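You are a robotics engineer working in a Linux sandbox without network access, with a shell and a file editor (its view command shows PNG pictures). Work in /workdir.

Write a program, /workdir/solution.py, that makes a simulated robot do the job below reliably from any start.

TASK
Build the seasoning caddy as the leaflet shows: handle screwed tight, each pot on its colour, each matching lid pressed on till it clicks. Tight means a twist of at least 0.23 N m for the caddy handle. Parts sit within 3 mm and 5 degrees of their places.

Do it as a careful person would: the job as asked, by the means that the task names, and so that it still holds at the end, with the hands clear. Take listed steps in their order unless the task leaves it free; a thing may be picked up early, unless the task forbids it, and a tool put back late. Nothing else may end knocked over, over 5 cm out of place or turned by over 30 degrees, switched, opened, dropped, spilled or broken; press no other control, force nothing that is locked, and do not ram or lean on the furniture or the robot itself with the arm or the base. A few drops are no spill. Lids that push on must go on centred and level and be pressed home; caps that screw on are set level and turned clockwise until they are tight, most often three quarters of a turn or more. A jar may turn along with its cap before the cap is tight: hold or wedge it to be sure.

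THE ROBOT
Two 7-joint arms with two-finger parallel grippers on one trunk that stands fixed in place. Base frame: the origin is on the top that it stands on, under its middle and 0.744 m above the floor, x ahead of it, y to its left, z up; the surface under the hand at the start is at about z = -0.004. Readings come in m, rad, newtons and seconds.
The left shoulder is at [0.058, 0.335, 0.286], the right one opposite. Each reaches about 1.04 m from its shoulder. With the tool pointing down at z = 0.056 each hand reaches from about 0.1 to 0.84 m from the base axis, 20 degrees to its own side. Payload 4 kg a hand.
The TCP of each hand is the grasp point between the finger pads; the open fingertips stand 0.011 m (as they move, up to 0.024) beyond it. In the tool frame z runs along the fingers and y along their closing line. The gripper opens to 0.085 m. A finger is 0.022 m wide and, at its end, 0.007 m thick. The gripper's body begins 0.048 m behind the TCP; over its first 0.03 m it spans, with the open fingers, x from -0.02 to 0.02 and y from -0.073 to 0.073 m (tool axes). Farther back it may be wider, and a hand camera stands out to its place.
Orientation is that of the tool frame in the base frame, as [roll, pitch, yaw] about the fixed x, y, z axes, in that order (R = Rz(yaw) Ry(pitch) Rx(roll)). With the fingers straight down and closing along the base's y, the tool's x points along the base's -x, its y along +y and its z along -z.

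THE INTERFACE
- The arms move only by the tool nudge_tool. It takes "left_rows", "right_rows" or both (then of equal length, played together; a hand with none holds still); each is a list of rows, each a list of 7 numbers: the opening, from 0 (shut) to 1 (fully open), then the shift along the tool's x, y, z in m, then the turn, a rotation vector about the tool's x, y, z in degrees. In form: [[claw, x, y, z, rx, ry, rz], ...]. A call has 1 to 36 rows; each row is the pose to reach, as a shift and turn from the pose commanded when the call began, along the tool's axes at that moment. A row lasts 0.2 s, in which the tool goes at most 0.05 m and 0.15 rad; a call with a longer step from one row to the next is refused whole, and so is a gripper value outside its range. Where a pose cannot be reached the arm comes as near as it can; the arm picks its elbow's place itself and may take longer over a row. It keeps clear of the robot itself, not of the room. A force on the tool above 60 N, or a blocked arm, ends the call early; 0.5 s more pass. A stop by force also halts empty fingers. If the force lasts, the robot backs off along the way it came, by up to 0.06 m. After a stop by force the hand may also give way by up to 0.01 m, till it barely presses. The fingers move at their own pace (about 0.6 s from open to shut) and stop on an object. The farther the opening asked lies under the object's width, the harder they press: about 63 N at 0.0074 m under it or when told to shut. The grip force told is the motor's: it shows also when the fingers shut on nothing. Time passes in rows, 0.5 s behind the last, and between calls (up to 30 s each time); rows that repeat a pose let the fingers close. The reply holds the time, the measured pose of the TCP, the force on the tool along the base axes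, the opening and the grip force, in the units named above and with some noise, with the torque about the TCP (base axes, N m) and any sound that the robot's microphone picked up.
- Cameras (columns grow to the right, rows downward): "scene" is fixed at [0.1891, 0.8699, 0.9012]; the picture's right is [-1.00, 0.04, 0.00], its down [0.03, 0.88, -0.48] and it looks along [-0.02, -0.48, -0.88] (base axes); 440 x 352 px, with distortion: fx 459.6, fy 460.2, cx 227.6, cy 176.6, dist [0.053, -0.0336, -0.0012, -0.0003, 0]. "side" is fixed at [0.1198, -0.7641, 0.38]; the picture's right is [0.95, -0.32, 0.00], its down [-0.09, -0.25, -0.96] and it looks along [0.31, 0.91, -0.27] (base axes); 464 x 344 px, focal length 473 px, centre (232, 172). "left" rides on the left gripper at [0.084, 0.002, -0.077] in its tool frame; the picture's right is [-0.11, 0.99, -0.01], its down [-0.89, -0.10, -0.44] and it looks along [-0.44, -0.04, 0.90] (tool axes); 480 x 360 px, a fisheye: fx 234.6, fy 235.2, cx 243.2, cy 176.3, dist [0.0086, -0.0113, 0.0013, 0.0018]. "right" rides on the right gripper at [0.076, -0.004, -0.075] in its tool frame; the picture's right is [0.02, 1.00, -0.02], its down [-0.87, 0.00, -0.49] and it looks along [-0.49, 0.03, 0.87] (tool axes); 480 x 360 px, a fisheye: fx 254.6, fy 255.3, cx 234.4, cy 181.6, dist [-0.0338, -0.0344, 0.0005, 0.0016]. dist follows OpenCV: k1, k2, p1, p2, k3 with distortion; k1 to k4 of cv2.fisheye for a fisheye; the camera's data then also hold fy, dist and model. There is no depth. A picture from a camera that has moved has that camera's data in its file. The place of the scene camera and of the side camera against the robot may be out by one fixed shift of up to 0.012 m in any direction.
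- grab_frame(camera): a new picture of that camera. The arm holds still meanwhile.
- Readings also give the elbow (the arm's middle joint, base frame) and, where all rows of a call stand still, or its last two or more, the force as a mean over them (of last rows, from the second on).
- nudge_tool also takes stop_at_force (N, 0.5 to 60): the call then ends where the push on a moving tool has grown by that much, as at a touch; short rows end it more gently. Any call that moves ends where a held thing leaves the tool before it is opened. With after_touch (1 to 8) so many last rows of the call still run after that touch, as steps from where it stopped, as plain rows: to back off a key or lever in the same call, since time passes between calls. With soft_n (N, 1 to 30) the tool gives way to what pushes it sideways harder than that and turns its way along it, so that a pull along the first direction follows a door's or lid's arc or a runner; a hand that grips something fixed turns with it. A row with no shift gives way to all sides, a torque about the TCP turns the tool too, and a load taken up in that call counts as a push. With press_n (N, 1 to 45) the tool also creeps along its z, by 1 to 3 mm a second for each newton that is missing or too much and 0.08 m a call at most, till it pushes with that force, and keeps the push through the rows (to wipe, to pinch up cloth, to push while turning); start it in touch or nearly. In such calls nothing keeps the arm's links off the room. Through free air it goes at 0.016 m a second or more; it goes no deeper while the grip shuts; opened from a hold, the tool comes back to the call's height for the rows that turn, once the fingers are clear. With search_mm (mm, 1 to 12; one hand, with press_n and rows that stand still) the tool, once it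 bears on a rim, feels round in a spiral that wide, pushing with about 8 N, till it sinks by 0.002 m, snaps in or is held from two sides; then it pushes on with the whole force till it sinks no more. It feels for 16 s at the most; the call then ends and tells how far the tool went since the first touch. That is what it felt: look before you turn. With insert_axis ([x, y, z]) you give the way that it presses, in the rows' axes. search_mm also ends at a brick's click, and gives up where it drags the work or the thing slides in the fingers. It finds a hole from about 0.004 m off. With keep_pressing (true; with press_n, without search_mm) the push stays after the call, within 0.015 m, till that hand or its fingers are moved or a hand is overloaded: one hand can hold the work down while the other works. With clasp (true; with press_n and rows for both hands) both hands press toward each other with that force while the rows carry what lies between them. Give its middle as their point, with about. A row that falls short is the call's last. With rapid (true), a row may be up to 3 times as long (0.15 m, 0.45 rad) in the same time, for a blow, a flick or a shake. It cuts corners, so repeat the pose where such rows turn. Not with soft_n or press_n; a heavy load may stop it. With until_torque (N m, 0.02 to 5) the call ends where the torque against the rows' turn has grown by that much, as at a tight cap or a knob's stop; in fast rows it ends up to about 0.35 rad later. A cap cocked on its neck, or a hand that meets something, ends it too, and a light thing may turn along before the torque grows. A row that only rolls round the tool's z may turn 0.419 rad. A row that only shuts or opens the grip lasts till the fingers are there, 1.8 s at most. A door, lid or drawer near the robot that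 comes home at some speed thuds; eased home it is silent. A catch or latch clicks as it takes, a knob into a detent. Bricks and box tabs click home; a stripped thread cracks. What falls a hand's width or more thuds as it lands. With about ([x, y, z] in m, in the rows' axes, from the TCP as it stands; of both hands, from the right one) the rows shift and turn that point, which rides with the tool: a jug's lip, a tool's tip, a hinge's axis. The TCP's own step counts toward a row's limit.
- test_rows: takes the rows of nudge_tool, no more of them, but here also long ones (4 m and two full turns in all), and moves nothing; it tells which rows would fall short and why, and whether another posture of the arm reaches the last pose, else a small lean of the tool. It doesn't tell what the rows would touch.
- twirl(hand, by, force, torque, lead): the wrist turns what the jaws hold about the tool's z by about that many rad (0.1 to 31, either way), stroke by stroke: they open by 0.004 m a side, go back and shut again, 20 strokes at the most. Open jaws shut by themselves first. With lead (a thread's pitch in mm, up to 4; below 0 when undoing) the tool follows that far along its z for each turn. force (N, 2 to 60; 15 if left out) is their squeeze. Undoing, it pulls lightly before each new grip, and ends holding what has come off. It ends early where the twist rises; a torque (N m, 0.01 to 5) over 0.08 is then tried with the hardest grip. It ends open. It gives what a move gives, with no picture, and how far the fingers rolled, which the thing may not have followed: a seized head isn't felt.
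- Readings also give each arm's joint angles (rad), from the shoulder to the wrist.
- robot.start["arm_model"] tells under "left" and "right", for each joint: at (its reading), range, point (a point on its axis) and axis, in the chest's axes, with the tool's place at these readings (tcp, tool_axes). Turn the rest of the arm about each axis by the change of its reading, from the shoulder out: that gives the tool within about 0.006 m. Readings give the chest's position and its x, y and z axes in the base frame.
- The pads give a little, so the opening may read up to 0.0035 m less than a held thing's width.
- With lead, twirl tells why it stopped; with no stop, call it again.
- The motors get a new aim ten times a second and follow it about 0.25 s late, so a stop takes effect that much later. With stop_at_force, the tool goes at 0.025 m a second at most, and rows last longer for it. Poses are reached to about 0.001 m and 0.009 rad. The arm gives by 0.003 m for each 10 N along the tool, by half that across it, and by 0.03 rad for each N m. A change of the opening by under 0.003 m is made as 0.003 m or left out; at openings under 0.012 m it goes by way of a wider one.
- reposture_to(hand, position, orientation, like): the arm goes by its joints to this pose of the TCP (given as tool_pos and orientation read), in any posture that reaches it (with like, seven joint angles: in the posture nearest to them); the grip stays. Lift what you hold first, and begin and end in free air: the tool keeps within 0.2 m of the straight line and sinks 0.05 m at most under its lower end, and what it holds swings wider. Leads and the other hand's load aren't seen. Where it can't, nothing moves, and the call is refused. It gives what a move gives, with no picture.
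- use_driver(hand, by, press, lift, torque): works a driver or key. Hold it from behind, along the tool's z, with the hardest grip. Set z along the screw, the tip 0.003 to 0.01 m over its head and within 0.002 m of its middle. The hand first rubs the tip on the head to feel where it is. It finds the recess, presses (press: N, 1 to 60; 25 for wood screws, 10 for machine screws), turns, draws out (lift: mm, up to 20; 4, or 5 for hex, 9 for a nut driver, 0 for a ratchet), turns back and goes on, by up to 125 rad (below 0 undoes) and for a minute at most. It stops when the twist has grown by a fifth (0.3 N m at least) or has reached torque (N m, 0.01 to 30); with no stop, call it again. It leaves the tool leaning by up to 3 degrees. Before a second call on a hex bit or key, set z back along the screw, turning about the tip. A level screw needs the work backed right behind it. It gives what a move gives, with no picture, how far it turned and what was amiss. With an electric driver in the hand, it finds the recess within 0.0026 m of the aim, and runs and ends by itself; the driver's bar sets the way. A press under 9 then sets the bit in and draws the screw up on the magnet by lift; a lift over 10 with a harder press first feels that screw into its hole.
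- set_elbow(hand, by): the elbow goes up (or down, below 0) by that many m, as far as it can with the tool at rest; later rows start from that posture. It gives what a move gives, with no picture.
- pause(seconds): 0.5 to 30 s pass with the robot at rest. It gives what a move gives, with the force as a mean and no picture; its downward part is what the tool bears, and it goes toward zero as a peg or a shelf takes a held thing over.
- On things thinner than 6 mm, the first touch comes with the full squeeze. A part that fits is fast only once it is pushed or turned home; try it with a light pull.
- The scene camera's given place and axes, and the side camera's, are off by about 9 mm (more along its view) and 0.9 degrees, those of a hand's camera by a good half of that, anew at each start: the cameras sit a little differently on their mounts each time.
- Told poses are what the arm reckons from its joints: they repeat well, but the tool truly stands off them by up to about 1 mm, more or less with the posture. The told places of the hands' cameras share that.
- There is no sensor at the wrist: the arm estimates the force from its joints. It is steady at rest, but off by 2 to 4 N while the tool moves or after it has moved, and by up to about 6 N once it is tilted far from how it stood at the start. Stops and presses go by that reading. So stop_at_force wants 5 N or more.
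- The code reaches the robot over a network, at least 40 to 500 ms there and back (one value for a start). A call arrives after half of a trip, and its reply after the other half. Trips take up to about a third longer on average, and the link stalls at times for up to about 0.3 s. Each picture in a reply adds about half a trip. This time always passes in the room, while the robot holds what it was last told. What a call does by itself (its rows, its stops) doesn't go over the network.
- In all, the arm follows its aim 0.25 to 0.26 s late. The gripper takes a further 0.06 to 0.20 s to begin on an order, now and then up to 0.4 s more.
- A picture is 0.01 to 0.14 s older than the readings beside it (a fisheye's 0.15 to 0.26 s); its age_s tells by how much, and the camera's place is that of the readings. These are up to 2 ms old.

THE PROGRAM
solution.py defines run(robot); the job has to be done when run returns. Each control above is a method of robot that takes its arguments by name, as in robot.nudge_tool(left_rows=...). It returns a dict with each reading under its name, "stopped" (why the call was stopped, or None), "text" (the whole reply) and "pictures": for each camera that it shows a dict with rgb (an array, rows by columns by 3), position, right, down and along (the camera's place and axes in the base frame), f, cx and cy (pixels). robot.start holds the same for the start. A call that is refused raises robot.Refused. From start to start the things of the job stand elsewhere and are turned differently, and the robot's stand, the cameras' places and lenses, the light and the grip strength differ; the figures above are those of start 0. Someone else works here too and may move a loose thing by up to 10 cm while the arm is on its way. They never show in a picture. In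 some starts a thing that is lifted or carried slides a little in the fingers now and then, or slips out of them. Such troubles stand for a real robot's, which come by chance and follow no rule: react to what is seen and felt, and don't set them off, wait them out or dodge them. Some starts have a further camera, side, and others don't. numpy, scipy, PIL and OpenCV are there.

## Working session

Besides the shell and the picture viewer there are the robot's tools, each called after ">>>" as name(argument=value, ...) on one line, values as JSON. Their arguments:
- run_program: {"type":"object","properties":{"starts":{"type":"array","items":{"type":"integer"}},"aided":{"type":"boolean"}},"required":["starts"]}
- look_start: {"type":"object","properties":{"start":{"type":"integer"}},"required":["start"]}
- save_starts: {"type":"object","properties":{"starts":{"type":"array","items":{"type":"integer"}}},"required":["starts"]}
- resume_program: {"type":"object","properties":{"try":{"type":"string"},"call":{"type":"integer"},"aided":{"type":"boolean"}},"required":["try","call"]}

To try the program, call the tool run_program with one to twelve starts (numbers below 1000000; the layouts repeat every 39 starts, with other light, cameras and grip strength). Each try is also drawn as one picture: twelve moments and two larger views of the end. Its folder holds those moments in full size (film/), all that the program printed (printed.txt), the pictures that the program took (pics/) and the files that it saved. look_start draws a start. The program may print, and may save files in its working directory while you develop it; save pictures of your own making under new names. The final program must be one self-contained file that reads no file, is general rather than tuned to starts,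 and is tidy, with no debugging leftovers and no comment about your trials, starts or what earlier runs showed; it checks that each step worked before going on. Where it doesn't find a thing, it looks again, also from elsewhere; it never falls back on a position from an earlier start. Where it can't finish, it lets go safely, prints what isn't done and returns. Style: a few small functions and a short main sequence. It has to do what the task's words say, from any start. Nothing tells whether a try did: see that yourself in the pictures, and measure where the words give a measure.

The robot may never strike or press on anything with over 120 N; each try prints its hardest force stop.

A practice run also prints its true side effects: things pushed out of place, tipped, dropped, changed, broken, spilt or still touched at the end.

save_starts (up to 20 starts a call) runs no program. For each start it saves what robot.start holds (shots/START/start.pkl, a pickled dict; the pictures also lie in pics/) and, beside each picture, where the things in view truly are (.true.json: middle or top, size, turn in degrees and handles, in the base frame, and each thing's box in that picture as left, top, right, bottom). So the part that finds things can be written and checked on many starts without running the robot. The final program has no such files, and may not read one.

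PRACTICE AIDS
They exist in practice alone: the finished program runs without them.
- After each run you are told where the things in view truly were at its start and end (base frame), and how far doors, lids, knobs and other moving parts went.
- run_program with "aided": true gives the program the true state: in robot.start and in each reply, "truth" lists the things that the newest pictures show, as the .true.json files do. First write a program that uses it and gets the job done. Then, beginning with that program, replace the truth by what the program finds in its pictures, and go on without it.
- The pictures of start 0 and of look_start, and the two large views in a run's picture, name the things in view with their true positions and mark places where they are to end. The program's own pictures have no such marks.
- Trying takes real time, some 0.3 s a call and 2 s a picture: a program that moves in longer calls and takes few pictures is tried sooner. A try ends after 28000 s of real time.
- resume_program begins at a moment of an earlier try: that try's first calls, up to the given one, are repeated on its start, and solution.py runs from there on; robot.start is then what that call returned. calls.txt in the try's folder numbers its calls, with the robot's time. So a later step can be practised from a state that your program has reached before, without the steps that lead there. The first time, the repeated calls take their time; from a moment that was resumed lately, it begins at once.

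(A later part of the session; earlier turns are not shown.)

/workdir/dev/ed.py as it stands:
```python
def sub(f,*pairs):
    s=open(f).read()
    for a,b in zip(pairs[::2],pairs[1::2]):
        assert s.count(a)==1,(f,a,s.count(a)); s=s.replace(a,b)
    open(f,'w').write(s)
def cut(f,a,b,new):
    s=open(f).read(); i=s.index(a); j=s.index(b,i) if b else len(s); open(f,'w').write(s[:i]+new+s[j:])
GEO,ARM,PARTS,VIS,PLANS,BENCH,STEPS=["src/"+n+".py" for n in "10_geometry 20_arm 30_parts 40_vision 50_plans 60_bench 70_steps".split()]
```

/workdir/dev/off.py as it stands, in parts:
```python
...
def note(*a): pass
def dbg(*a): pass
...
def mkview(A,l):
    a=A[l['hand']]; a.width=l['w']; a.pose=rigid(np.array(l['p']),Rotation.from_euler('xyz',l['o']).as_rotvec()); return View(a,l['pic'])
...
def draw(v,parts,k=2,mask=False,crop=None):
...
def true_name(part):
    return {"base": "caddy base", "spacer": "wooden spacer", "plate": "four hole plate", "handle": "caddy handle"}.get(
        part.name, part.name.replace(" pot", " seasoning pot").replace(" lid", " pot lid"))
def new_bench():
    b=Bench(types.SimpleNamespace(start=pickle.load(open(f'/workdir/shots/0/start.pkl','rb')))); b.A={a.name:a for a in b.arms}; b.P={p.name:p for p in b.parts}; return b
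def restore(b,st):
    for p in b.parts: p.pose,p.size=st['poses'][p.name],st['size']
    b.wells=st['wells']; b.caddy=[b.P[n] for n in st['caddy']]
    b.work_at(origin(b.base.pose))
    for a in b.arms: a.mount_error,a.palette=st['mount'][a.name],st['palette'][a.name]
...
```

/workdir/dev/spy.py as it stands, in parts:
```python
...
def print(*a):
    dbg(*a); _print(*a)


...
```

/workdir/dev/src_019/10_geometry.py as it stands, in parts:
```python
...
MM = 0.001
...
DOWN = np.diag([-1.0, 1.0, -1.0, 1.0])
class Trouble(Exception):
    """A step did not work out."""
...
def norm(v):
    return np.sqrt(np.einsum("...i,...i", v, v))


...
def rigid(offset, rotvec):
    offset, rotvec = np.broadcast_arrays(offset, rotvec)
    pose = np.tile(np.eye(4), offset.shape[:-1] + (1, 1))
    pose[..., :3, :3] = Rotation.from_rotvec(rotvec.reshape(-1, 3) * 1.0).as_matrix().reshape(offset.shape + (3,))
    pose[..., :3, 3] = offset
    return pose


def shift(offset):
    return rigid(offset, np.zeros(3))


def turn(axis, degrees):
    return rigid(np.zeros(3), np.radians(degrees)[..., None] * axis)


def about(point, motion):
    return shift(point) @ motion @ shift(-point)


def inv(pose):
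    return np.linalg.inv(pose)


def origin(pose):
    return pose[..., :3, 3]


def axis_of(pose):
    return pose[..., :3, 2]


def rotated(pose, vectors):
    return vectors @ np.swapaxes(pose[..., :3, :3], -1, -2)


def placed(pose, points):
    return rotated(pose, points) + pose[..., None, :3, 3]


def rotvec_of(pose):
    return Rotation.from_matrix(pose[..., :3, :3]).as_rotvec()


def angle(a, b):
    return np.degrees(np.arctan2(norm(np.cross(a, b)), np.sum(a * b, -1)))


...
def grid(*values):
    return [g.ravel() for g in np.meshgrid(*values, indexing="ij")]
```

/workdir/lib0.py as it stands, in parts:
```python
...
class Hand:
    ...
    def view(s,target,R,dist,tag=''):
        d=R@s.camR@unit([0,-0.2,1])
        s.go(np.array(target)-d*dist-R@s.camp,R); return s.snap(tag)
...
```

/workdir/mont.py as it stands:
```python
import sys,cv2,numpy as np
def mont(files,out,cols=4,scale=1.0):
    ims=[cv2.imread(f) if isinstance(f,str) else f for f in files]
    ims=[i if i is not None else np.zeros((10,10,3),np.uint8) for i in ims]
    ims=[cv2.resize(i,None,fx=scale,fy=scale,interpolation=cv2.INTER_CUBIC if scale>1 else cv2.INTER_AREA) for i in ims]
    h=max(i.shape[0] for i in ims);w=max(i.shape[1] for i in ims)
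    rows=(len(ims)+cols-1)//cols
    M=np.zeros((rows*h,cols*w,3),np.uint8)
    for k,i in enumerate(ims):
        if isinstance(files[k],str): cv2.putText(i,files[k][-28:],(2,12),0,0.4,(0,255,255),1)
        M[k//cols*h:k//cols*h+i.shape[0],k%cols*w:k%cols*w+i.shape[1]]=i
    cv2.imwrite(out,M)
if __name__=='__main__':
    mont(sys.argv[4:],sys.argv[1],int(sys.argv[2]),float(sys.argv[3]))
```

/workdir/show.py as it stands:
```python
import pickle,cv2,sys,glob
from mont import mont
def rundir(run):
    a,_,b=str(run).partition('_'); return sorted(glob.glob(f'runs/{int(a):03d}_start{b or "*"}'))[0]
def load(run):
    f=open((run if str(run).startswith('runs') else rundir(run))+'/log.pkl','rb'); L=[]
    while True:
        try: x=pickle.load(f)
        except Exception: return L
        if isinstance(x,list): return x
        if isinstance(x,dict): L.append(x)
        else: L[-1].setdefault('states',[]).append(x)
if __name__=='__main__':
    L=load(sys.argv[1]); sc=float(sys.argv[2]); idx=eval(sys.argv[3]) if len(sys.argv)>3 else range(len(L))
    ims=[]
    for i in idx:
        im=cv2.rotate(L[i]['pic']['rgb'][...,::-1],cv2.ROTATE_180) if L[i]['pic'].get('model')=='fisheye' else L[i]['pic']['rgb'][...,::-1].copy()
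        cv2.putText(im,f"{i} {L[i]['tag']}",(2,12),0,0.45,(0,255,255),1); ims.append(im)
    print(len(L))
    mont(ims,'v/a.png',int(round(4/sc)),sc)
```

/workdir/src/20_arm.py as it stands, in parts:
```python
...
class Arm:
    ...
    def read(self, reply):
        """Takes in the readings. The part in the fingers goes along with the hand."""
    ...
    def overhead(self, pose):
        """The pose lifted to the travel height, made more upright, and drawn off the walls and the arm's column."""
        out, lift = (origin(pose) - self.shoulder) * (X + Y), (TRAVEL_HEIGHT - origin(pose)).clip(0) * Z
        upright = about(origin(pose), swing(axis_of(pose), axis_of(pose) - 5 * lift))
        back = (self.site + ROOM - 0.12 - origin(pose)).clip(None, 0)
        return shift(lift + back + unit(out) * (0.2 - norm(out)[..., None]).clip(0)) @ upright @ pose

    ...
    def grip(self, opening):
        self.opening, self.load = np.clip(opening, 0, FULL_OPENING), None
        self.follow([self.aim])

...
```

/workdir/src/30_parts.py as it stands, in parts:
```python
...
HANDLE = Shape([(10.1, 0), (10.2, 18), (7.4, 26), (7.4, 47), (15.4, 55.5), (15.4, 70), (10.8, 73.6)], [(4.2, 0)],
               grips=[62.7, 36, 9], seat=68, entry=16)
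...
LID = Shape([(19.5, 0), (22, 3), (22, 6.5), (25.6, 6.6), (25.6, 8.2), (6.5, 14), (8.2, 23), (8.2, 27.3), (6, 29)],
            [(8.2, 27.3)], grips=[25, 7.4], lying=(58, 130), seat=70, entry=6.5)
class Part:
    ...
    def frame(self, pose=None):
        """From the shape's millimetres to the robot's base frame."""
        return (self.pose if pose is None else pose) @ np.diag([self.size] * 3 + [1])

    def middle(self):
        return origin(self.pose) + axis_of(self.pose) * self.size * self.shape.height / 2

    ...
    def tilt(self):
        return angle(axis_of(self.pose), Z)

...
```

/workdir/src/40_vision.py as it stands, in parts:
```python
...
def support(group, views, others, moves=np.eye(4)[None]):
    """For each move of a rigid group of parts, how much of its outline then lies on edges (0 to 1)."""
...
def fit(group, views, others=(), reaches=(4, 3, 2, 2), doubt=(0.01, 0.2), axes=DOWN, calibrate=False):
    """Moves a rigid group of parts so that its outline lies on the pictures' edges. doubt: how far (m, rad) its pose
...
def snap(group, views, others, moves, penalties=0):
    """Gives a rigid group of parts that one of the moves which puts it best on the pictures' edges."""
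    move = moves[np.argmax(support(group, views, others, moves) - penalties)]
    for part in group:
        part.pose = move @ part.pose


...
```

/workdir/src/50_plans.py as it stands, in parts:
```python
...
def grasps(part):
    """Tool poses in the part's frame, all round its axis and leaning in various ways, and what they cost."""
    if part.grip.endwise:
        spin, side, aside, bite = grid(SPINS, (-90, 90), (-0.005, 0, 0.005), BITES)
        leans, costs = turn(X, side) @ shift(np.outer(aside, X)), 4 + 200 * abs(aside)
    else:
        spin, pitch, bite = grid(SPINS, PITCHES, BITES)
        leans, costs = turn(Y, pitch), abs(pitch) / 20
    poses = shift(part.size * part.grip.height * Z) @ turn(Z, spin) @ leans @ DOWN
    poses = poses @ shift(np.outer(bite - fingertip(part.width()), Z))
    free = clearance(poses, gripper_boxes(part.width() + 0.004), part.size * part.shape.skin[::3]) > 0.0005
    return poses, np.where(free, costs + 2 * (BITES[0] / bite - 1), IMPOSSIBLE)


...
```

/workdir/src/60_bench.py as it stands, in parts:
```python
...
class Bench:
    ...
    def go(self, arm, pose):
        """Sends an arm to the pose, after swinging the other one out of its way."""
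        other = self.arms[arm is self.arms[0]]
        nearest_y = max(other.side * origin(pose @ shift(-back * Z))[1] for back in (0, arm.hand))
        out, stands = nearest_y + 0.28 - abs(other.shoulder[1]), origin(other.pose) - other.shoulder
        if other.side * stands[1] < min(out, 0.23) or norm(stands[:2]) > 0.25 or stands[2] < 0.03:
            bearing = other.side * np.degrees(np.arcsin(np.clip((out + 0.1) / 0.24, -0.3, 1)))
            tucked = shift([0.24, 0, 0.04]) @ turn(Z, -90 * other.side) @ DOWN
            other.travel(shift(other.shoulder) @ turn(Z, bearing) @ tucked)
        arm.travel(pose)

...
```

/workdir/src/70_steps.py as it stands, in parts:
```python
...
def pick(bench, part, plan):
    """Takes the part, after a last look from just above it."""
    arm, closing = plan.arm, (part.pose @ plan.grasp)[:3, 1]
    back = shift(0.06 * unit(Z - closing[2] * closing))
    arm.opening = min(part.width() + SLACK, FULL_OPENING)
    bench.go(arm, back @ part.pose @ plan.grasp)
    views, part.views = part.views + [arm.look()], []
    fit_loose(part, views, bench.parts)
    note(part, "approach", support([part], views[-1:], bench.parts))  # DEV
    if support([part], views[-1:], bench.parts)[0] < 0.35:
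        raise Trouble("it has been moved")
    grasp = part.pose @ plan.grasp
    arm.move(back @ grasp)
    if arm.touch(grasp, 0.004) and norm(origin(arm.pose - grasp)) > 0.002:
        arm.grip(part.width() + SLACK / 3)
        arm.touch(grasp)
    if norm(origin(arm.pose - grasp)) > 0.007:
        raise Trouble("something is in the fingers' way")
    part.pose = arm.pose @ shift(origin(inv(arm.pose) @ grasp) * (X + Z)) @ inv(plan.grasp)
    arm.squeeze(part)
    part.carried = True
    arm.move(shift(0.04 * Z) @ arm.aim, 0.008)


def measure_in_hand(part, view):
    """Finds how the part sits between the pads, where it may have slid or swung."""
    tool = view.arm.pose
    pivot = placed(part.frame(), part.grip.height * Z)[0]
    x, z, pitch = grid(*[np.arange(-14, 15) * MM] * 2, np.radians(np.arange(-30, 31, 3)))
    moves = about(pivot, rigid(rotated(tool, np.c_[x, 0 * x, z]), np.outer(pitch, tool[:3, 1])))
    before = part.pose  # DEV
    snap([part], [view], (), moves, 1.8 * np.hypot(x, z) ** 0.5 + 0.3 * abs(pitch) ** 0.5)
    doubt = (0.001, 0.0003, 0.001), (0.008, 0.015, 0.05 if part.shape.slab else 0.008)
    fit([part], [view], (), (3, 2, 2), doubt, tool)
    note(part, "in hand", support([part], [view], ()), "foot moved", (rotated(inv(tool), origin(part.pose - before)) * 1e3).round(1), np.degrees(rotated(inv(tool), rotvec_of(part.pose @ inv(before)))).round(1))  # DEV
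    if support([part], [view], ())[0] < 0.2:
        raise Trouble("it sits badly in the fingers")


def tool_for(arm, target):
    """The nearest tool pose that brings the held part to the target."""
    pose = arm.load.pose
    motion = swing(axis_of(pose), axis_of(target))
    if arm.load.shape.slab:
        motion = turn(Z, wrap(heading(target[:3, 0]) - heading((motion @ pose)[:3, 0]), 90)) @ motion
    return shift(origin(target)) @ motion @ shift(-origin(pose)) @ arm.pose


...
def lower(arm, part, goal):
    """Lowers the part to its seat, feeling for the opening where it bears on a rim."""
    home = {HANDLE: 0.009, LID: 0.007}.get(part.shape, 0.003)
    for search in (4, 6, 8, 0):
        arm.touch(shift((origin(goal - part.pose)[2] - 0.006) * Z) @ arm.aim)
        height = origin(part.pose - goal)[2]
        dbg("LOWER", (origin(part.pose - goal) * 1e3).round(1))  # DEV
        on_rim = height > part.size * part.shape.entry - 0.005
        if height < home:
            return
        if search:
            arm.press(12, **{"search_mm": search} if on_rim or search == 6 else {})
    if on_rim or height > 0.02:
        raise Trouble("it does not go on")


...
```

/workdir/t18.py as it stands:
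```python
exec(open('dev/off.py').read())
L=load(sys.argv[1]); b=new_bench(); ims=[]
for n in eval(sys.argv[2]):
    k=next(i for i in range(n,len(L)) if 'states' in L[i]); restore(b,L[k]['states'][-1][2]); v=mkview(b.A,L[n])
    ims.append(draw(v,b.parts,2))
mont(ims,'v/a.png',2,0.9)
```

View /workdir/v/a.png

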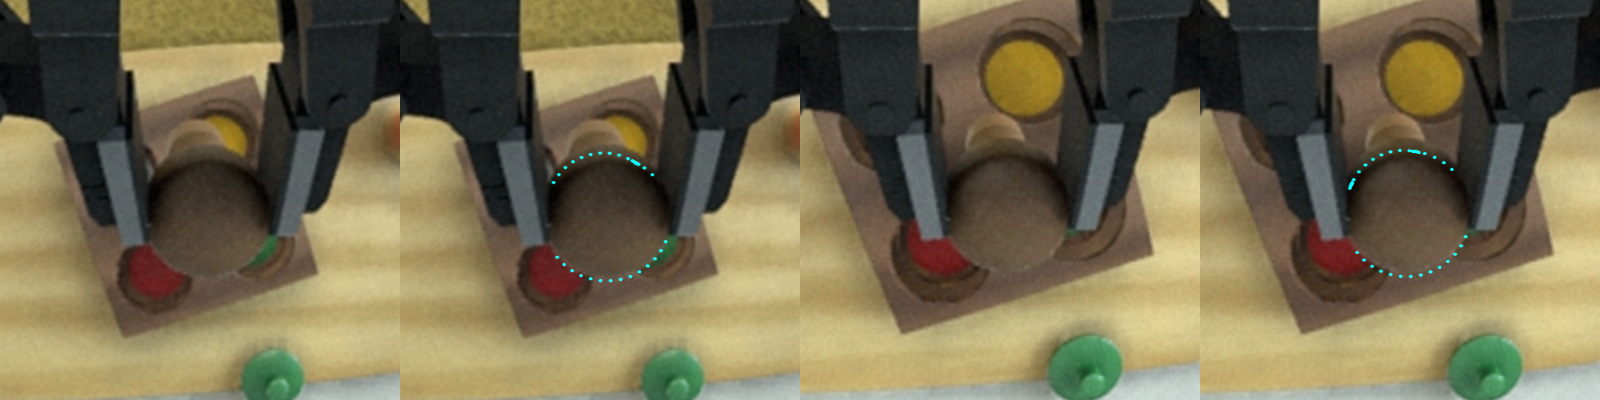

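```bash
cd /workdir && for f in runs/01[4-9]_*/dbg.txt runs/020_*/dbg.txt; do grep -E 'in hand' $f | python3 -c "
import sys,re
for l in sys.stdin:
    m=re.findall(r'\[([^]]*)\]',l)
    if 'foot moved' not in l: continue
    r=[float(x) for x in m[-1].split()]; t=[float(x) for x in m[-2].split()]
    if max(map(abs,t))>2.4 or max(map(abs,r))>2.5: print('$f'[5:16],re.sub(r' +',' ',re.sub(r'pic(\d+) \[[^]]*\]',r'\1',l[10:])).strip()[:150])
"; done | grep -v -E '020_start86|016_start31 handle'; cat > t22.py <<'E'
exec(open('dev/off.py').read())
# collect first in-hand views with the prior pose and the truth
out=[]
for d in sorted(glob.glob('runs/01[789]_start*')+glob.glob('runs/020_start*')):
    L=load(d); lines={int(m[1]):m for m in re.findall(r'in hand (.*?) pic(\d+).*foot moved \[([^]]*)\] \[([^]]*)\]',open(d+'/dbg.txt').read())}
    for i,l in enumerate(L):
        for what,name,st in l.get('states',[]):
            if what=='in hand' and i-1 not in lines and name in('handle','spacer','red pot','white lid'):
                tool=rigid(np.array(l['p']),Rotation.from_euler('xyz',l['o']).as_rotvec()); P=st['poses'][name]
                t,r=[rotated(tool,np.array(x.split(),float)) for x in lines[i][2:]]
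                prior=shift(origin(P)-t*MM)@rigid(0*Z,-np.radians(r))@shift(-origin(P))@P
                out.append((d[5:],i,name,st,prior,{k:v for k,v in l.items() if k!='states'}))
pickle.dump(out,open('inhand.pkl','wb')); print(len(out))
E
python3 t22.py
```

```text
015_start17 yellow lid 115 tilt0.4 ERR[-0.3 0.1 1.1] tt1 [0.58] grid 0.001 -0.006 0.0 foot moved [ 1.6 0. -6.9] [ 0. -0.2 -0. ]
016_start25 plate 37 tilt0.4 ERR[ 0.1 -0.3 1.4] tt1 dyaw0.5 [0.83] grid 0.001 0.01 0.0 foot moved [ 2.1 -0.1 10.9] [ 0.2 0.2 -0.9]
016_start25 handle 53 tilt0.1 ERR[-0.4 2.3 -1. ] tt3 [0.4] grid -0.003 0.001 0.0 foot moved [-3.1 0.1 1. ] [ 0. -0. -0.]
016_start25 green pot 83 tilt3.8 ERR[-1.7 0. 0.3] tt6 [0.76] grid -0.001 -0.0 3.0 foot moved [ 2.3 0.2 -0.8] [-0. 3.8 0. ]
016_start25 green pot 90 tilt3.6 ERR[-1.1 -0.3 0.5] tt5 [0.76] grid -0.001 -0.001 3.0 foot moved [ 2.5 0.2 -1.6] [-0. 3.6 0. ]
016_start31 white pot 108 tilt0.9 ERR[0.8 0.4 0.4] tt2 [0.84] grid 0.003 0.004 0.0 foot moved [2.5 0.1 4.2] [-0. -1. 0.]
018_start0/ white lid 138 tilt0.1 ERR[-0.7 -2.3 2.4] tt0 0.71 foot moved [ 3.1 0. -3.7] [-0. -0.1 0. ]
018_start10 yellow lid 141 tilt0.4 ERR[0.3 0.2 1. ] tt0 0.78 foot moved [-2.5 -0.3 -0.3] [ 0.1 -0.2 0. ]
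018_start19 white lid 235 tilt0.3 ERR[ 1. -2.4 3. ] tt0 0.6 foot moved [ 2. 0.1 -2.9] [ 0.1 -0.3 -0. ]
018_start23 handle 236 tilt109.1 ERR[ 1.7 -3. 9.9] tt128 0.61 foot moved [-2.8 0.3 -4.9] [ 0.2 21.1 0.2]
018_start23 red pot 284 tilt2.7 ERR[0.5 0.5 1. ] tt1 0.79 foot moved [-2.2 0.2 1. ] [ 0. -2.6 -0. ]
018_start25 handle 47 tilt2.8 ERR[ 1.2 -0.8 -0.2] tt3 0.77 foot moved [-1.2 0.1 3.4] [-0. -2.8 0. ]
018_start25 white pot 95 tilt6.2 ERR[-0.3 0.5 2.2] tt3 0.68 foot moved [-6. 0.1 2.5] [-0. -6.3 0. ]
018_start25 red lid 109 tilt0.1 ERR[ 0.6 -0.3 1.7] tt0 0.82 foot moved [-3.3 0.2 2.6] [-0. -0.3 -0. ]
018_start25 yellow lid 117 tilt0.2 ERR[0.1 0.5 3.4] tt1 0.85 foot moved [ 3.3 0.1 -4.8] [-0. 0. -0.]
018_start26 yellow pot 96 tilt6.3 ERR[-1.1 -1.9 1.7] tt6 0.82 foot moved [-5.2 -0.1 3. ] [ 0.2 -6.2 -0.1]
018_start26 green lid 118 tilt0.2 ERR[1.9 0.7 3.9] tt2 0.64 foot moved [ 3. -0.1 -4. ] [ 0.1 0.1 -0. ]
018_start33 green lid 117 tilt0.1 ERR[-0.4 -1.5 0.3] tt1 0.74 foot moved [-0.8 0.3 6.2] [-0.2 -0.1 -0. ]
018_start33 yellow lid 131 tilt0.1 ERR[-0.1 1.5 2.6] tt2 0.8 foot moved [-0.2 0.4 3.2] [-0. 0.2 0. ]
018_start37 handle 46 tilt2.6 ERR[-0.5 0.4 -0.9] tt1 0.79 foot moved [-1.4 0.1 3.1] [ 0. -2.8 -0.1]
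018_start8/ spacer 33 tilt81.6 ERR[-1.1 0.1 0.8] tt79 0.64 foot moved [-1.2 -0. 0.6] [-0. 6. 0.1]
019_start41 plate 42 tilt0.7 ERR[ 0.9 -1.8 -4.1] tt0 dyaw-6.9 0.31 foot moved [1.7 0. 2.8] [-0.4 -0.4 -0.6]
019_start41 white pot 112 tilt0.5 ERR[ 0.5 -0. 1. ] tt0 0.77 foot moved [0.6 0.4 3.8] [-0.1 -0.6 -0. ]
019_start44 plate 79 tilt0.1 ERR[-0.8 -0.8 1.7] tt0 dyaw-0.3 0.95 foot moved [-0.7 0.4 -0.9] [-0.1 0.1 2.8]
019_start50 red pot 96 tilt0.1 ERR[0.3 1.2 3.2] tt0 0.89 foot moved [ 0.5 -0.1 4.3] [-0.1 -2.5 0. ]
019_start50 white pot 123 tilt29.1 ERR[ 1.3 -0.6 0.5] tt30 0.77 foot moved [-3.3 0.8 0.5] [-0.2 -0.4 -0.3]
019_start50 green lid 268 tilt2.8 ERR[-0. -0.4 0.2] tt0 0.78 foot moved [-1. 0.3 0.2] [-0. -2.9 -0. ]
019_start53 white lid 291 tilt0.2 ERR[-0.8 -0.2 4.1] tt0 0.62 foot moved [ 1.2 -0.4 -2.5] [ 0.1 -0.2 0. ]
019_start55 handle 93 tilt12.8 ERR[-1.5 1.7 -3.5] tt13 0.72 foot moved [-1. -0.1 4.1] [ 0.2 -0.1 -0.2]
019_start55 red lid 253 tilt0.3 ERR[-1.9 1.5 3.6] tt0 0.76 foot moved [ 1.8 0.3 -3.1] [-0. -0.1 0. ]
019_start62 red pot 89 tilt13.7 ERR[-0. -0.1 1.2] tt15 0.74 foot moved [-1.9 0.3 1.4] [-0.2 -2.9 0.1]
019_start62 green lid 110 tilt0.0 ERR[ 1.6 -0.4 -1.4] tt0 0.89 foot moved [-2. 0.7 7.5] [-0.1 -0.1 -0. ]
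019_start62 yellow lid 124 tilt3.0 ERR[ 0.3 0. -0.6] tt0 0.6 foot moved [1.6 0.3 0. ] [-0.1 3.1 0. ]
019_start68 spacer 107 tilt2.8 ERR[-0.1 1.7 0.3] tt3 0.96 foot moved [-0.5 0.2 0.3] [-0.1 -2.9 0.1]
019_start70 red pot 157 tilt14.7 ERR[-0.4 0.1 -1.1] tt165 0.81 foot moved [-3.8 0.8 2.7] [-0.2 -5.5 0.2]
019_start70 yellow pot 169 tilt0.7 ERR[ 0.1 -1.4 2.2] tt0 0.79 foot moved [-0.2 0.6 3.1] [ 0.1 -0.5 -0. ]
020_start78 green lid 98 tilt0.2 0.64 foot moved [ 2.4 0.2 -2.7] [-0.1 -0.2 -0. ]
020_start78 white lid 118 tilt3.5 0.76 foot moved [ 2.6 0. -1.3] [ 0. -0.3 -0. ]
020_start79 yellow lid 136 tilt0.3 0.37 foot moved [ 2.5 0.2 -3.5] [-0. -0.1 0. ]
020_start80 green lid 120 tilt0.2 0.8 foot moved [-0.2 -0.1 3.7] [ 0. -0.2 0. ]
020_start82 green lid 88 tilt0.5 0.67 foot moved [ 2.3 -0.2 -3.8] [-0. 0.2 -0. ]
020_start84 plate 37 tilt0.5 0.37 foot moved [ 4. -0.1 7.1] [-0.2 -0.7 -0.1]
020_start84 green lid 91 tilt7.5 0.61 foot moved [-2.5 -0.2 -0.3] [ 0. -5.7 0. ]
020_start84 green lid 92 tilt0.6 0.7 foot moved [ 3.1 -0.1 -3.9] [0.1 0.6 0. ]
020_start84 white lid 113 tilt1.9 0.78 foot moved [ 2.6 -0.2 -2.2] [ 0.1 -0.2 -0. ]
020_start85 spacer 28 tilt0.2 0.55 foot moved [-4.2 0.2 0.6] [-0.1 0.1 0. ]
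020_start85 plate 37 tilt1.1 0.3 foot moved [3.8 0.1 1. ] [-0. -1. 1.]
020_start85 red pot 70 tilt9.5 0.67 foot moved [-3. 0.1 2. ] [ 0.1 -0. -0. ]
020_start85 red lid 104 tilt0.1 0.68 foot moved [-0.9 0.3 -4.4] [-0.1 -0.3 -0. ]Traceback (most recent call last):
  File "/workdir/t22.py", line 5, in <module>
    L=load(d); lines={int(m[1]):m for m in re.findall(r'in hand (.*?) pic(\d+).*foot moved \[([^]]*)\] \[([^]]*)\]',open(d+'/dbg.txt').read())}
  File "/workdir/show.py", line 6, in load
    f=open((run if str(run).startswith('runs') else rundir(run))+'/log.pkl','rb'); L=[]
FileNotFoundError: [Errno 2] No such file or directory: 'runs/017_start31/log.pkl'
```

```bash
cd /workdir && cat > t22.py <<'E'
exec(open('dev/off.py').read())
f=open('inhand.pkl','wb'); n=0
for d in sorted(glob.glob('runs/01[5689]_start*')+glob.glob('runs/020_start86')):
    if not os.path.exists(d+'/log.pkl'): continue
    L=load(d); lines={int(m[1]):m for m in re.findall(r'in hand (.*?) pic(\d+).*foot moved \[([^]]*)\] \[([^]]*)\]',open(d+'/dbg.txt').read())}
    for i,l in enumerate(L):
        for what,name,st in l.get('states',[]):
            if what=='in hand' and i in lines:
                tool=rigid(np.array(l['p']),Rotation.from_euler('xyz',l['o']).as_rotvec()); P=st['poses'][name]
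                t,r=[rotated(tool,np.array(x.split(),float)) for x in lines[i][2:]]
                prior=shift(origin(P)-t*MM)@rigid(0*Z,-np.radians(r))@shift(-origin(P))@P
                tr=[x for x in l['truth'] or [] if x['name']==true_name(types.SimpleNamespace(name=name))]
                if (tr and (norm(t)>1.3 or norm(r)>1.3 or i%5==0)) or (d.endswith('86') and i==46):
                    n+=1; pickle.dump((d[5:],i,name,st,prior,{k:v for k,v in l.items() if k not in('states','truth')},tr[0] if tr else None,i-1 in lines),f)
print(n)
E
python3 t22.py; cat > t23.py <<'E'
exec(open('dev/off.py').read())
def data():
    f=open('inhand.pkl','rb')
    while True:
        try: yield pickle.load(f)
        except EOFError: return
b=new_bench()
for d,i,name,st,prior,l,tr,second in data():
    restore(b,st); p=b.P[name]; v=mkview(b.A,l); tool=v.arm.pose
    if tr and abs(tr['tilt']-angle(axis_of(prior),Z))>30: continue
    doubt = (0.001, 0.0003, 0.001), (0.008, 0.015, 0.05 if p.shape.slab else 0.008)
    p.pose=prior; fit([p],[v],(),(3,2,2),doubt,tool); A=p.pose; sa=support([p],[v],())[0]; ma=p.middle(); ta=p.tilt()
    p.pose=prior
    try: measure_in_hand(p,v)
    except Trouble: pass
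    sb=support([p],[v],())[0]; mb=p.middle()
    if norm(origin(A-p.pose))>0.0015:
        e=lambda m: (rotated(inv(tool),m-tr['centre']-0.0008*Z)*1e3).round(1)[::2] if tr else None
        print(d[:3]+d[9:],i,name,'2nd' if second else '1st',f'sup {sa:.2f}>{sb:.2f}',e(ma),e(mb),f'tilt {ta:.0f}>{p.tilt():.0f}',tr and tr['tilt'])
E
python3 t23.py | tr -s ' '
```

```text
188
01517 115 yellow lid 2nd sup 0.42>0.59 [-1.9 6.6] [ 0.4 -0.2] tilt 0>1 1
01517 121 white lid 1st sup 0.47>0.54 [0.8 1. ] [ 1.9 -0.4] tilt 0>0 0
01517 128 white lid 1st sup 0.41>0.50 [ 1.4 -4. ] [ 1.3 -2. ] tilt 0>0 1
01625 37 plate 1st sup 0.09>0.92 [ -1.5 -11.3] [-0.6 0.5] tilt 0>1 1
01625 53 handle 1st sup 0.26>0.40 [2.7 1.2] [0.5 2.8] tilt 0>0 3
01631 108 white pot 2nd sup 0.34>0.85 [-3.5 -3.3] [-0.5 0.9] tilt 1>1 2
0180 132 yellow lid 2nd sup 0.65>0.76 [0.2 0.3] [ 2.1 -2.2] tilt 0>0 0
0180 138 white lid 1st sup 0.47>0.71 [-0.8 1.5] [ 1.9 -2. ] tilt 0>0 0
01810 134 red lid 1st sup 0.73>0.78 [-1.4 1. ] [-0.1 -0.6] tilt 1>1 0
01810 141 yellow lid 1st sup 0.23>0.78 [2.6 0.3] [ 0. -0.2] tilt 0>0 0
01810 150 white lid 1st sup 0.66>0.75 [ 0.1 -0.1] [ 1.1 -1.9] tilt 0>0 0
01819 181 green pot 1st sup 0.63>0.78 [-2.2 0.6] [-1.1 -1. ] tilt 1>1 0
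01819 220 red lid 1st sup 0.44>0.61 [-0.1 0.4] [-0.8 -1.3] tilt 0>0 0
01819 235 white lid 2nd sup 0.47>0.60 [-0.2 -0.2] [ 1.6 -2.9] tilt 0>0 0
01821 147 yellow lid 2nd sup 0.59>0.71 [-0.8 -1. ] [ 1.1 -3.6] tilt 0>0 0
01821 153 white lid 1st sup 0.58>0.72 [-2. 0.8] [ 0.2 -2.1] tilt 0>0 0
01823 237 handle 2nd sup 0.65>0.71 [-6.2 -5.9] [-7.5 -4.3] tilt 88>88 103
01823 310 green lid 1st sup 0.57>0.58 [-1.1 1. ] [-2.8 2.1] tilt 0>0 0
01825 47 handle 2nd sup 0.68>0.77 [ 1.4 -2.1] [ 1.4 -0.5] tilt 0>3 3
01825 95 white pot 1st sup 0.51>0.68 [ 0.8 -2.2] [-0.8 -1.2] tilt 1>6 3
01825 102 green lid 1st sup 0.56>0.71 [ 0.8 -0.6] [-1.4 -0.4] tilt 0>1 0
01825 109 red lid 1st sup 0.75>0.82 [ 2.1 -3.9] [-0.2 -0.9] tilt 0>0 0
01825 117 yellow lid 2nd sup 0.69>0.84 [-2.8 1.8] [ 0.2 -1.9] tilt 0>0 1
01826 96 yellow pot 1st sup 0.32>0.82 [0.7 0.1] [-2.2 0.7] tilt 1>6 6
01833 117 green lid 1st sup 0.35>0.74 [-0.3 -5.4] [-1.1 0.5] tilt 0>0 1
01833 124 red lid 1st sup 0.77>0.86 [-2.2 1.9] [-0.9 0.6] tilt 0>0 0
01833 131 yellow lid 1st sup 0.63>0.79 [ 2.6 -3.7] [ 1.4 -1.9] tilt 0>0 2
01833 138 white lid 1st sup 0.64>0.69 [ 0.9 -0.1] [ 1.9 -1.5] tilt 0>0 0
01837 46 handle 1st sup 0.74>0.79 [ 1.7 -0.1] [1.4 1.2] tilt 1>3 1
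0188 34 spacer 2nd sup 0.63>0.68 [-0.3 -0.2] [ 0.9 -1.8] tilt 88>88 86
0188 116 green lid 2nd sup 0.62>0.71 [-0.7 1.6] [0.6 0.2] tilt 0>0 0
01941 43 plate 2nd sup 0.20>0.38 [1.3 5.3] [4.4 2.5] tilt 1>1 0
01941 112 white pot 1st sup 0.51>0.76 [ 0.7 -3.1] [ 0.3 -0.2] tilt 1>0 0
01950 51 handle 1st sup 0.15>0.81 [ 0.9 -0.4] [-0.6 -2. ] tilt 86>86 89
01950 67 handle 1st sup 0.44>0.77 [-0.7 -2.7] [ 0.7 -1. ] tilt 17>17 16
01950 89 green pot 1st sup 0.87>0.74 [ 0.7 -2.5] [-0.2 -1. ] tilt 5>5 5
01950 96 red pot 1st sup 0.38>0.89 [ 0.2 -6.1] [ 1.1 -2.4] tilt 3>0 0
01950 123 white pot 1st sup 0.56>0.78 [ 1.9 -0.9] [-1.1 -0.2] tilt 28>29 30
01953 184 yellow lid 2nd sup 0.73>0.78 [0.4 0.3] [ 1.9 -1.6] tilt 0>0 0
01955 93 handle 1st sup 0.63>0.72 [0.5 0.8] [-0.4 4.8] tilt 13>13 13
01955 253 red lid 2nd sup 0.68>0.76 [ 0.3 -0.2] [ 2.2 -2.8] tilt 0>0 0
01958 73 green pot 1st sup 0.85>0.83 [-0.4 0.1] [-1.2 0.4] tilt 28>26 30
01958 141 red lid 2nd sup 0.55>0.62 [0.1 0.2] [ 1.6 -1.7] tilt 0>0 0
01958 233 white lid 1st sup 0.84>0.96 [-1.3 1.3] [-0.1 -0. ] tilt 138>138 138
01958 252 white lid 1st sup 0.62>0.70 [-0.5 0.4] [ 0.6 -1. ] tilt 2>2 2
01962 51 handle 1st sup 0.82>0.77 [0.1 1.1] [-0.9 2.7] tilt 93>92 93
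01962 110 green lid 1st sup 0.34>0.90 [ 0.8 -4.9] [-1.6 2.2] tilt 0>0 0
01962 125 yellow lid 2nd sup 0.55>0.62 [0.1 1. ] [ 1.1 -0.8] tilt 0>0 3
01962 131 white lid 1st sup 0.36>0.56 [-0.7 -2.5] [ 0.7 -2.2] tilt 15>15 13
01968 106 spacer 1st sup 0.77>0.83 [ 0.5 -0.1] [-1. 2.] tilt 25>25 22
01968 158 handle 2nd sup 0.59>0.70 [ 1.3 -8.2] [ 0.7 -7.1] tilt 88>85 100
01970 52 plate 2nd sup 0.46>0.53 [ 1.8 -0.4] [ 2.8 -2.1] tilt 1>0 1
01970 169 yellow pot 1st sup 0.55>0.80 [ 1.5 -4.2] [ 1.1 -1.4] tilt 0>1 0
02086 46 handle 1st sup 0.42>0.60 None None tilt 21>9 None
```

```bash
cd /workdir && cat > t24.py <<'E'
exec(open('t23.py').read().split('b=new_bench')[0])
b=new_bench(); ims=[]
for d,i,name,st,prior,l,tr,second in data():
    if (d[:3]+d[9:],i) in(('02086',46),('01837',46),('01625',53),('01825',47),('0180',138),('01819',235),('01821',147),('01941',42)):
        restore(b,st); p=b.P[name]; v=mkview(b.A,l); p.pose=prior
        ims.append(cv2.convertScaleAbs(draw(v,[p],2,crop=(p.middle(),220)),alpha=1.3))
mont(ims,'v/a.png',4,1)
E
python3 t24.py
```

```text
(no output)
```

View /workdir/v/a.png

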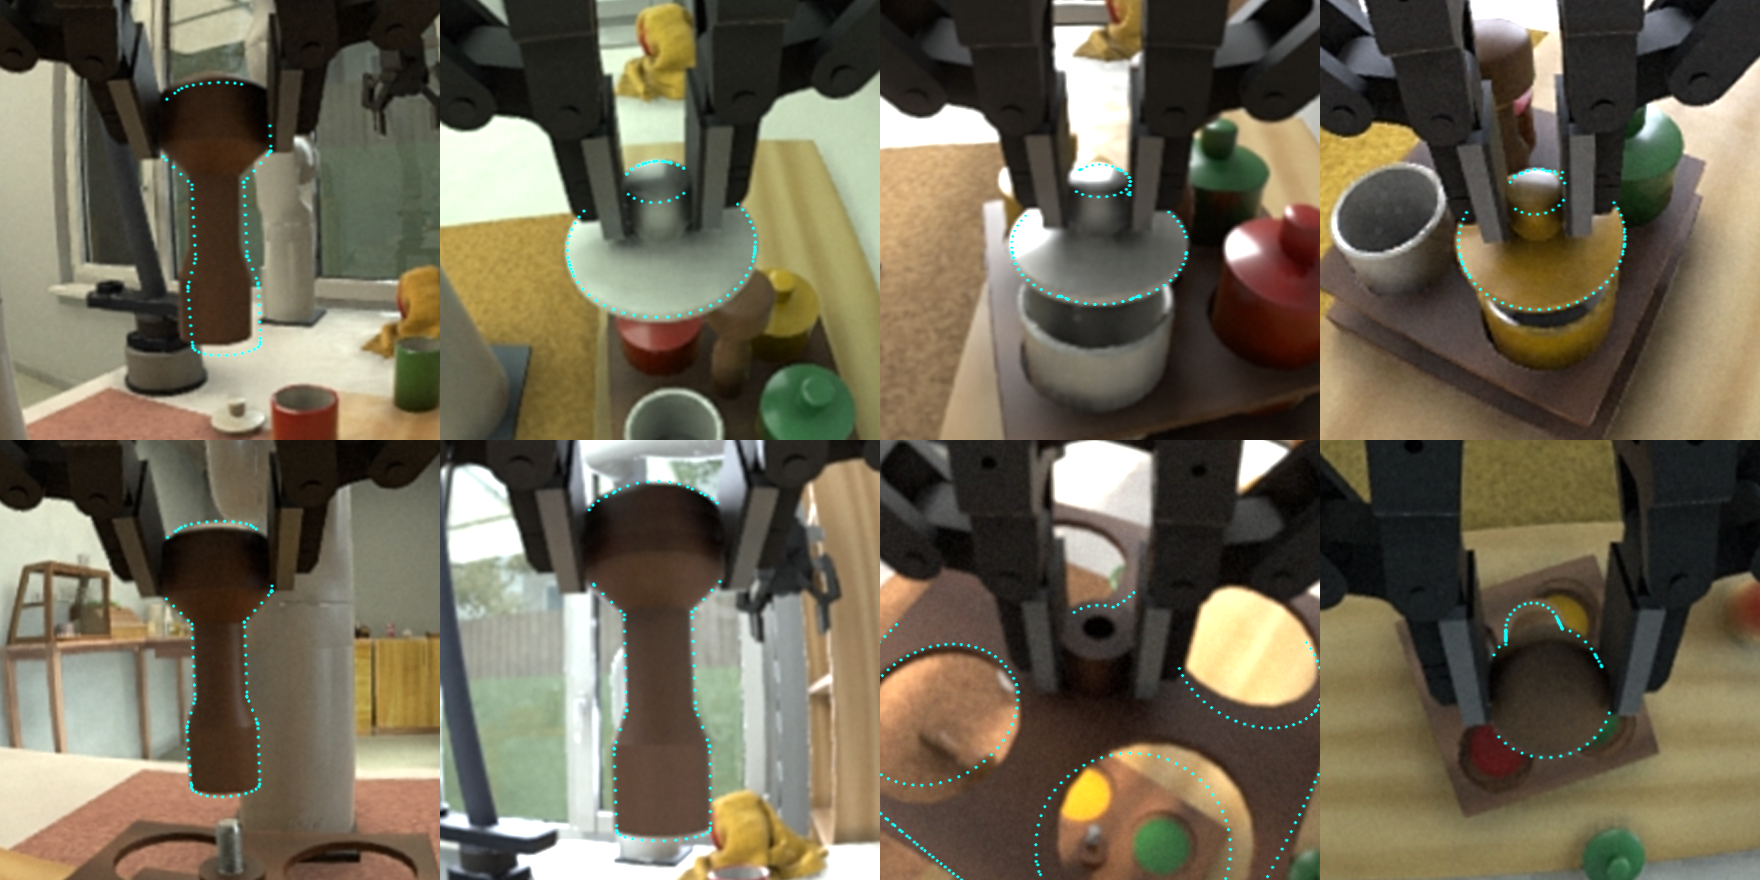

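```bash
cd /workdir && python3 - <<'E'
exec(open('dev/ed.py').read())
cut(STEPS,'def measure_in_hand(part, view):','def tool_for','''def measure_in_hand(part, view):
    """Finds how the part sits between the pads. It counts as slid or swung only where that fits clearly better."""
    tool, before = view.arm.pose, part.pose
    doubt = (0.001, 0.0003, 0.001), (0.008, 0.015, 0.05 if part.shape.slab else 0.008)
    x, z, swung = grid(*[np.arange(-14, 15) * MM] * 2, np.radians(np.arange(-30, 31, 3)))
    pivot, slides = placed(part.frame(), part.grip.height * Z)[0], rotated(tool, np.c_[x, 0 * x, z])
    found = []
    for axis in (None, tool[:3, 1], tool[:3, 2] / 2):
        part.pose = before
        if axis is not None:
            moves = about(pivot, rigid(slides, np.outer(swung, axis)))
            snap([part], [view], (), moves, 1.8 * np.hypot(x, z) ** 0.5 + 0.3 * abs(swung) ** 0.5)
        fit([part], [view], (), (3, 2, 2), doubt, tool)
        margin = 0 if axis is None else 0.08 + 12 * norm(origin(part.pose - before))
        found.append((support([part], [view], ())[0] - margin, part.pose))
    _, part.pose = max(found, key=lambda pair: pair[0])
    note(part, "in hand", support([part], [view], ()), "foot moved", (rotated(inv(tool), origin(part.pose - before)) * 1e3).round(1), np.degrees(rotated(inv(tool), rotvec_of(part.pose @ inv(before)))).round(1))  # DEV
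    if support([part], [view], ())[0] < 0.2:
        raise Trouble("it sits badly in the fingers")


''')
sub(STEPS,'        if height < home:\n','        if height < home or part.shape is LID and part.clicked:\n','    part.carried = True\n','    part.carried, part.clicked = True, False\n')
sub(PLANS,'''        leans, costs = turn(Y, pitch), abs(pitch) / 20
''','''        end_on = np.exp(-((pitch + 47) / 28) ** 2)  # the camera then cannot see where a long part's foot is
        leans, costs = turn(Y, pitch), abs(pitch) / 20 + 6 * end_on * (part.shape is HANDLE)
''')
E
sed -i "s/glob.glob('runs\/020_start86')/glob.glob('runs\/020_start8[456]')/; s/(d.endswith('86') and i==46)/(d[5:8]=='020' and norm(t)>2.4)/" t22.py; python3 t22.py; python3 t23.py | tr -s ' '; python3 - <<'E'
exec(open('t23.py').read().split('b=new_bench')[0])
for d,i,name,st,prior,l,tr,second in data():
    if d.endswith('86') and i==46:
        tool=rigid(np.array(l['p']),Rotation.from_euler('xyz',l['o']).as_rotvec()); print('86 part axis in tool',(inv(tool)@prior)[:3,2])
print('pitch -60', inv(turn(Y,-60)@DOWN)[:3,2])
E
```

```text
199
01517 115 yellow lid 2nd sup 0.42>0.59 [-1.9 6.6] [ 0.4 -0.2] tilt 0>1 1
01625 37 plate 1st sup 0.09>0.92 [ -1.5 -11.3] [-0.6 0.5] tilt 0>1 1
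01625 53 handle 1st sup 0.26>0.73 [2.7 1.2] [0.5 2.8] tilt 0>2 3
01631 108 white pot 2nd sup 0.34>0.85 [-3.5 -3.3] [-0.5 0.9] tilt 1>1 2
0180 138 white lid 1st sup 0.47>0.71 [-0.8 1.5] [ 1.9 -2. ] tilt 0>0 0
01810 141 yellow lid 1st sup 0.23>0.78 [2.6 0.3] [ 0. -0.2] tilt 0>0 0
01819 181 green pot 1st sup 0.63>0.78 [-2.2 0.6] [-1.1 -1. ] tilt 1>1 0
01819 220 red lid 1st sup 0.44>0.61 [-0.1 0.4] [-0.8 -1.3] tilt 0>0 0
01819 235 white lid 2nd sup 0.47>0.60 [-0.2 -0.2] [ 1.6 -2.9] tilt 0>0 0
01821 147 yellow lid 2nd sup 0.59>0.71 [-0.8 -1. ] [ 1.1 -3.6] tilt 0>0 0
01821 153 white lid 1st sup 0.58>0.72 [-2. 0.8] [ 0.2 -2.1] tilt 0>0 0
01825 95 white pot 1st sup 0.51>0.68 [ 0.8 -2.2] [-0.8 -1.2] tilt 1>6 3
01825 102 green lid 1st sup 0.56>0.71 [ 0.8 -0.6] [-1.4 -0.4] tilt 0>1 0
01825 117 yellow lid 2nd sup 0.69>0.84 [-2.8 1.8] [ 0.2 -1.9] tilt 0>0 1
01826 96 yellow pot 1st sup 0.32>0.82 [0.7 0.1] [-2.2 0.7] tilt 1>6 6
01833 117 green lid 1st sup 0.35>0.74 [-0.3 -5.4] [-1.1 0.5] tilt 0>0 1
01833 131 yellow lid 1st sup 0.63>0.79 [ 2.6 -3.7] [ 1.4 -1.9] tilt 0>0 2
01941 42 plate 1st sup 0.21>0.88 [0.5 2.2] [ 0.2 -0.1] tilt 0>0 0
01941 43 plate 2nd sup 0.20>0.81 [1.3 5.3] [-0.2 0.4] tilt 1>0 0
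01941 112 white pot 1st sup 0.51>0.76 [ 0.7 -3.1] [ 0.3 -0.2] tilt 1>0 0
01950 51 handle 1st sup 0.15>0.81 [ 0.9 -0.4] [-0.6 -2. ] tilt 86>86 89
01950 67 handle 1st sup 0.44>0.77 [-0.7 -2.7] [ 0.7 -1. ] tilt 17>17 16
01950 96 red pot 1st sup 0.38>0.89 [ 0.2 -6.1] [ 1.1 -2.4] tilt 3>0 0
01950 123 white pot 1st sup 0.56>0.81 [ 1.9 -0.9] [-1.2 -0.1] tilt 28>29 30
01958 233 white lid 1st sup 0.84>0.96 [-1.3 1.3] [-0.1 -0. ] tilt 138>138 138
01962 110 green lid 1st sup 0.34>0.90 [ 0.8 -4.9] [-1.6 2.2] tilt 0>0 0
01962 131 white lid 1st sup 0.36>0.56 [-0.7 -2.5] [ 0.7 -2.2] tilt 15>15 13
01970 169 yellow pot 1st sup 0.55>0.80 [ 1.5 -4.2] [ 1.1 -1.4] tilt 0>1 0
02084 37 plate 1st sup 0.20>0.97 None None tilt 0>0 None
02084 113 white lid 1st sup 0.64>0.76 None None tilt 2>2 None
02085 28 spacer 1st sup 0.14>0.55 None None tilt 0>0 None
02085 104 red lid 1st sup 0.50>0.65 None None tilt 0>0 None
02086 46 handle 1st sup 0.42>0.65 None None tilt 21>22 None
02086 114 green lid 1st sup 0.21>0.76 None None tilt 0>0 None
86 part axis in tool [ 0.86 -0.   -0.51]
pitch -60 [-0.87  0.   -0.5 ]
```

```bash
cd /workdir && python3 - <<'E'
exec(open('dev/ed.py').read())
sub(PLANS,'(pitch + 47)','(pitch - 47)')
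sub(ARM,'.clip(None, 0)\n        return shift(lift + back','.clip(None, 0) * X\n        return shift(lift + back','drawn off the walls and','drawn off the wall and')
sub(BENCH,'min(out, 0.23) or norm(stands[:2]) > 0.25','min(out, 0.2) or norm(stands[:2]) > 0.22','(out + 0.1) / 0.24','(out + 0.1) / 0.21','shift([0.24, 0, 0.04])','shift([0.21, 0, 0.04])')
E
grep -n -A12 'def go' src/60_bench.py; grep -v '^   #' runs/020_start81/dbg.txt | grep -B4 -A4 'missed it' | cut -c1-110;  grep -v '^   #' runs/020_start86/dbg.txt | grep -B3 -A3 'missed it' | cut -c1-110; python3 t18.py 20_79 "[17,19]"; grep -h 'survey' runs/020_start*/dbg.txt | grep pic24 | awk '{print $NF, $3}' | sort -n | head -12 | tr '\n' ' '
```

```text
50:    def go(self, arm, pose):
51-        """Sends an arm to the pose, after swinging the other one out of its way."""
52-        other = self.arms[arm is self.arms[0]]
53-        nearest_y = max(other.side * origin(pose @ shift(-back * Z))[1] for back in (0, arm.hand))
54-        out, stands = nearest_y + 0.28 - abs(other.shoulder[1]), origin(other.pose) - other.shoulder
55-        if other.side * stands[1] < min(out, 0.2) or norm(stands[:2]) > 0.22 or stands[2] < 0.03:
56-            bearing = other.side * np.degrees(np.arcsin(np.clip((out + 0.1) / 0.21, -0.3, 1)))
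57-            tucked = shift([0.21, 0, 0.04]) @ turn(Z, -90 * other.side) @ DOWN
58-            other.travel(shift(other.shoulder) @ turn(Z, bearing) @ tucked)
59-        arm.travel(pose)
60-
61-    def look(self, arm, target, lean, yaw, distance, earlier=()):
62-        self.go(arm, viewpoint(arm, target, lean, yaw, distance, earlier))
* refind plate pic33 [0.4068 0.0504 0.02  ] tilt0.0  0.95
PLAN plate left 0.6 0.0 0.0 15.5 True
* caddy base pic35 [0.3441 0.3236 0.0506] tilt0.0  0.89
* approach plate pic36 [0.4068 0.0505 0.0203] tilt0.0  0.92
The plate: the fingers missed it.
* refind plate pic38 [0.4042 0.0471 0.0183] tilt4.0  0.053
* SOUGHT plate pic38 [0.4197 0.0984 0.0201] tilt0.0  0.89
PLAN plate left 0.6 0.0 0.0 15.5 True
* refind plate pic40 [0.4198 0.0986 0.0199] tilt0.0  0.96
* refind red pot pic84 [0.2747 0.3133 0.0384] tilt0.0  0.61
PLAN red pot left 2.9 5.0 5.0 50 True
* approach red pot pic85 [0.2748 0.3134 0.0385] tilt0.0  0.87
The red pot: the fingers missed it.
* refind red pot pic87 [0.2752 0.314  0.0352] tilt176.5  0.037
* SOUGHT red pot pic87 [0.3704 0.3211 0.0363] tilt0.0  0.74
PLAN red pot left 1.9 0.0 0.0 50 True
0.4 red 0.42 handle 0.47 handle 0.47 spacer 0.5 spacer 0.52 handle 0.55 green 0.57 red 0.58 green 0.58 handle 0.59 white 0.6 green 
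```

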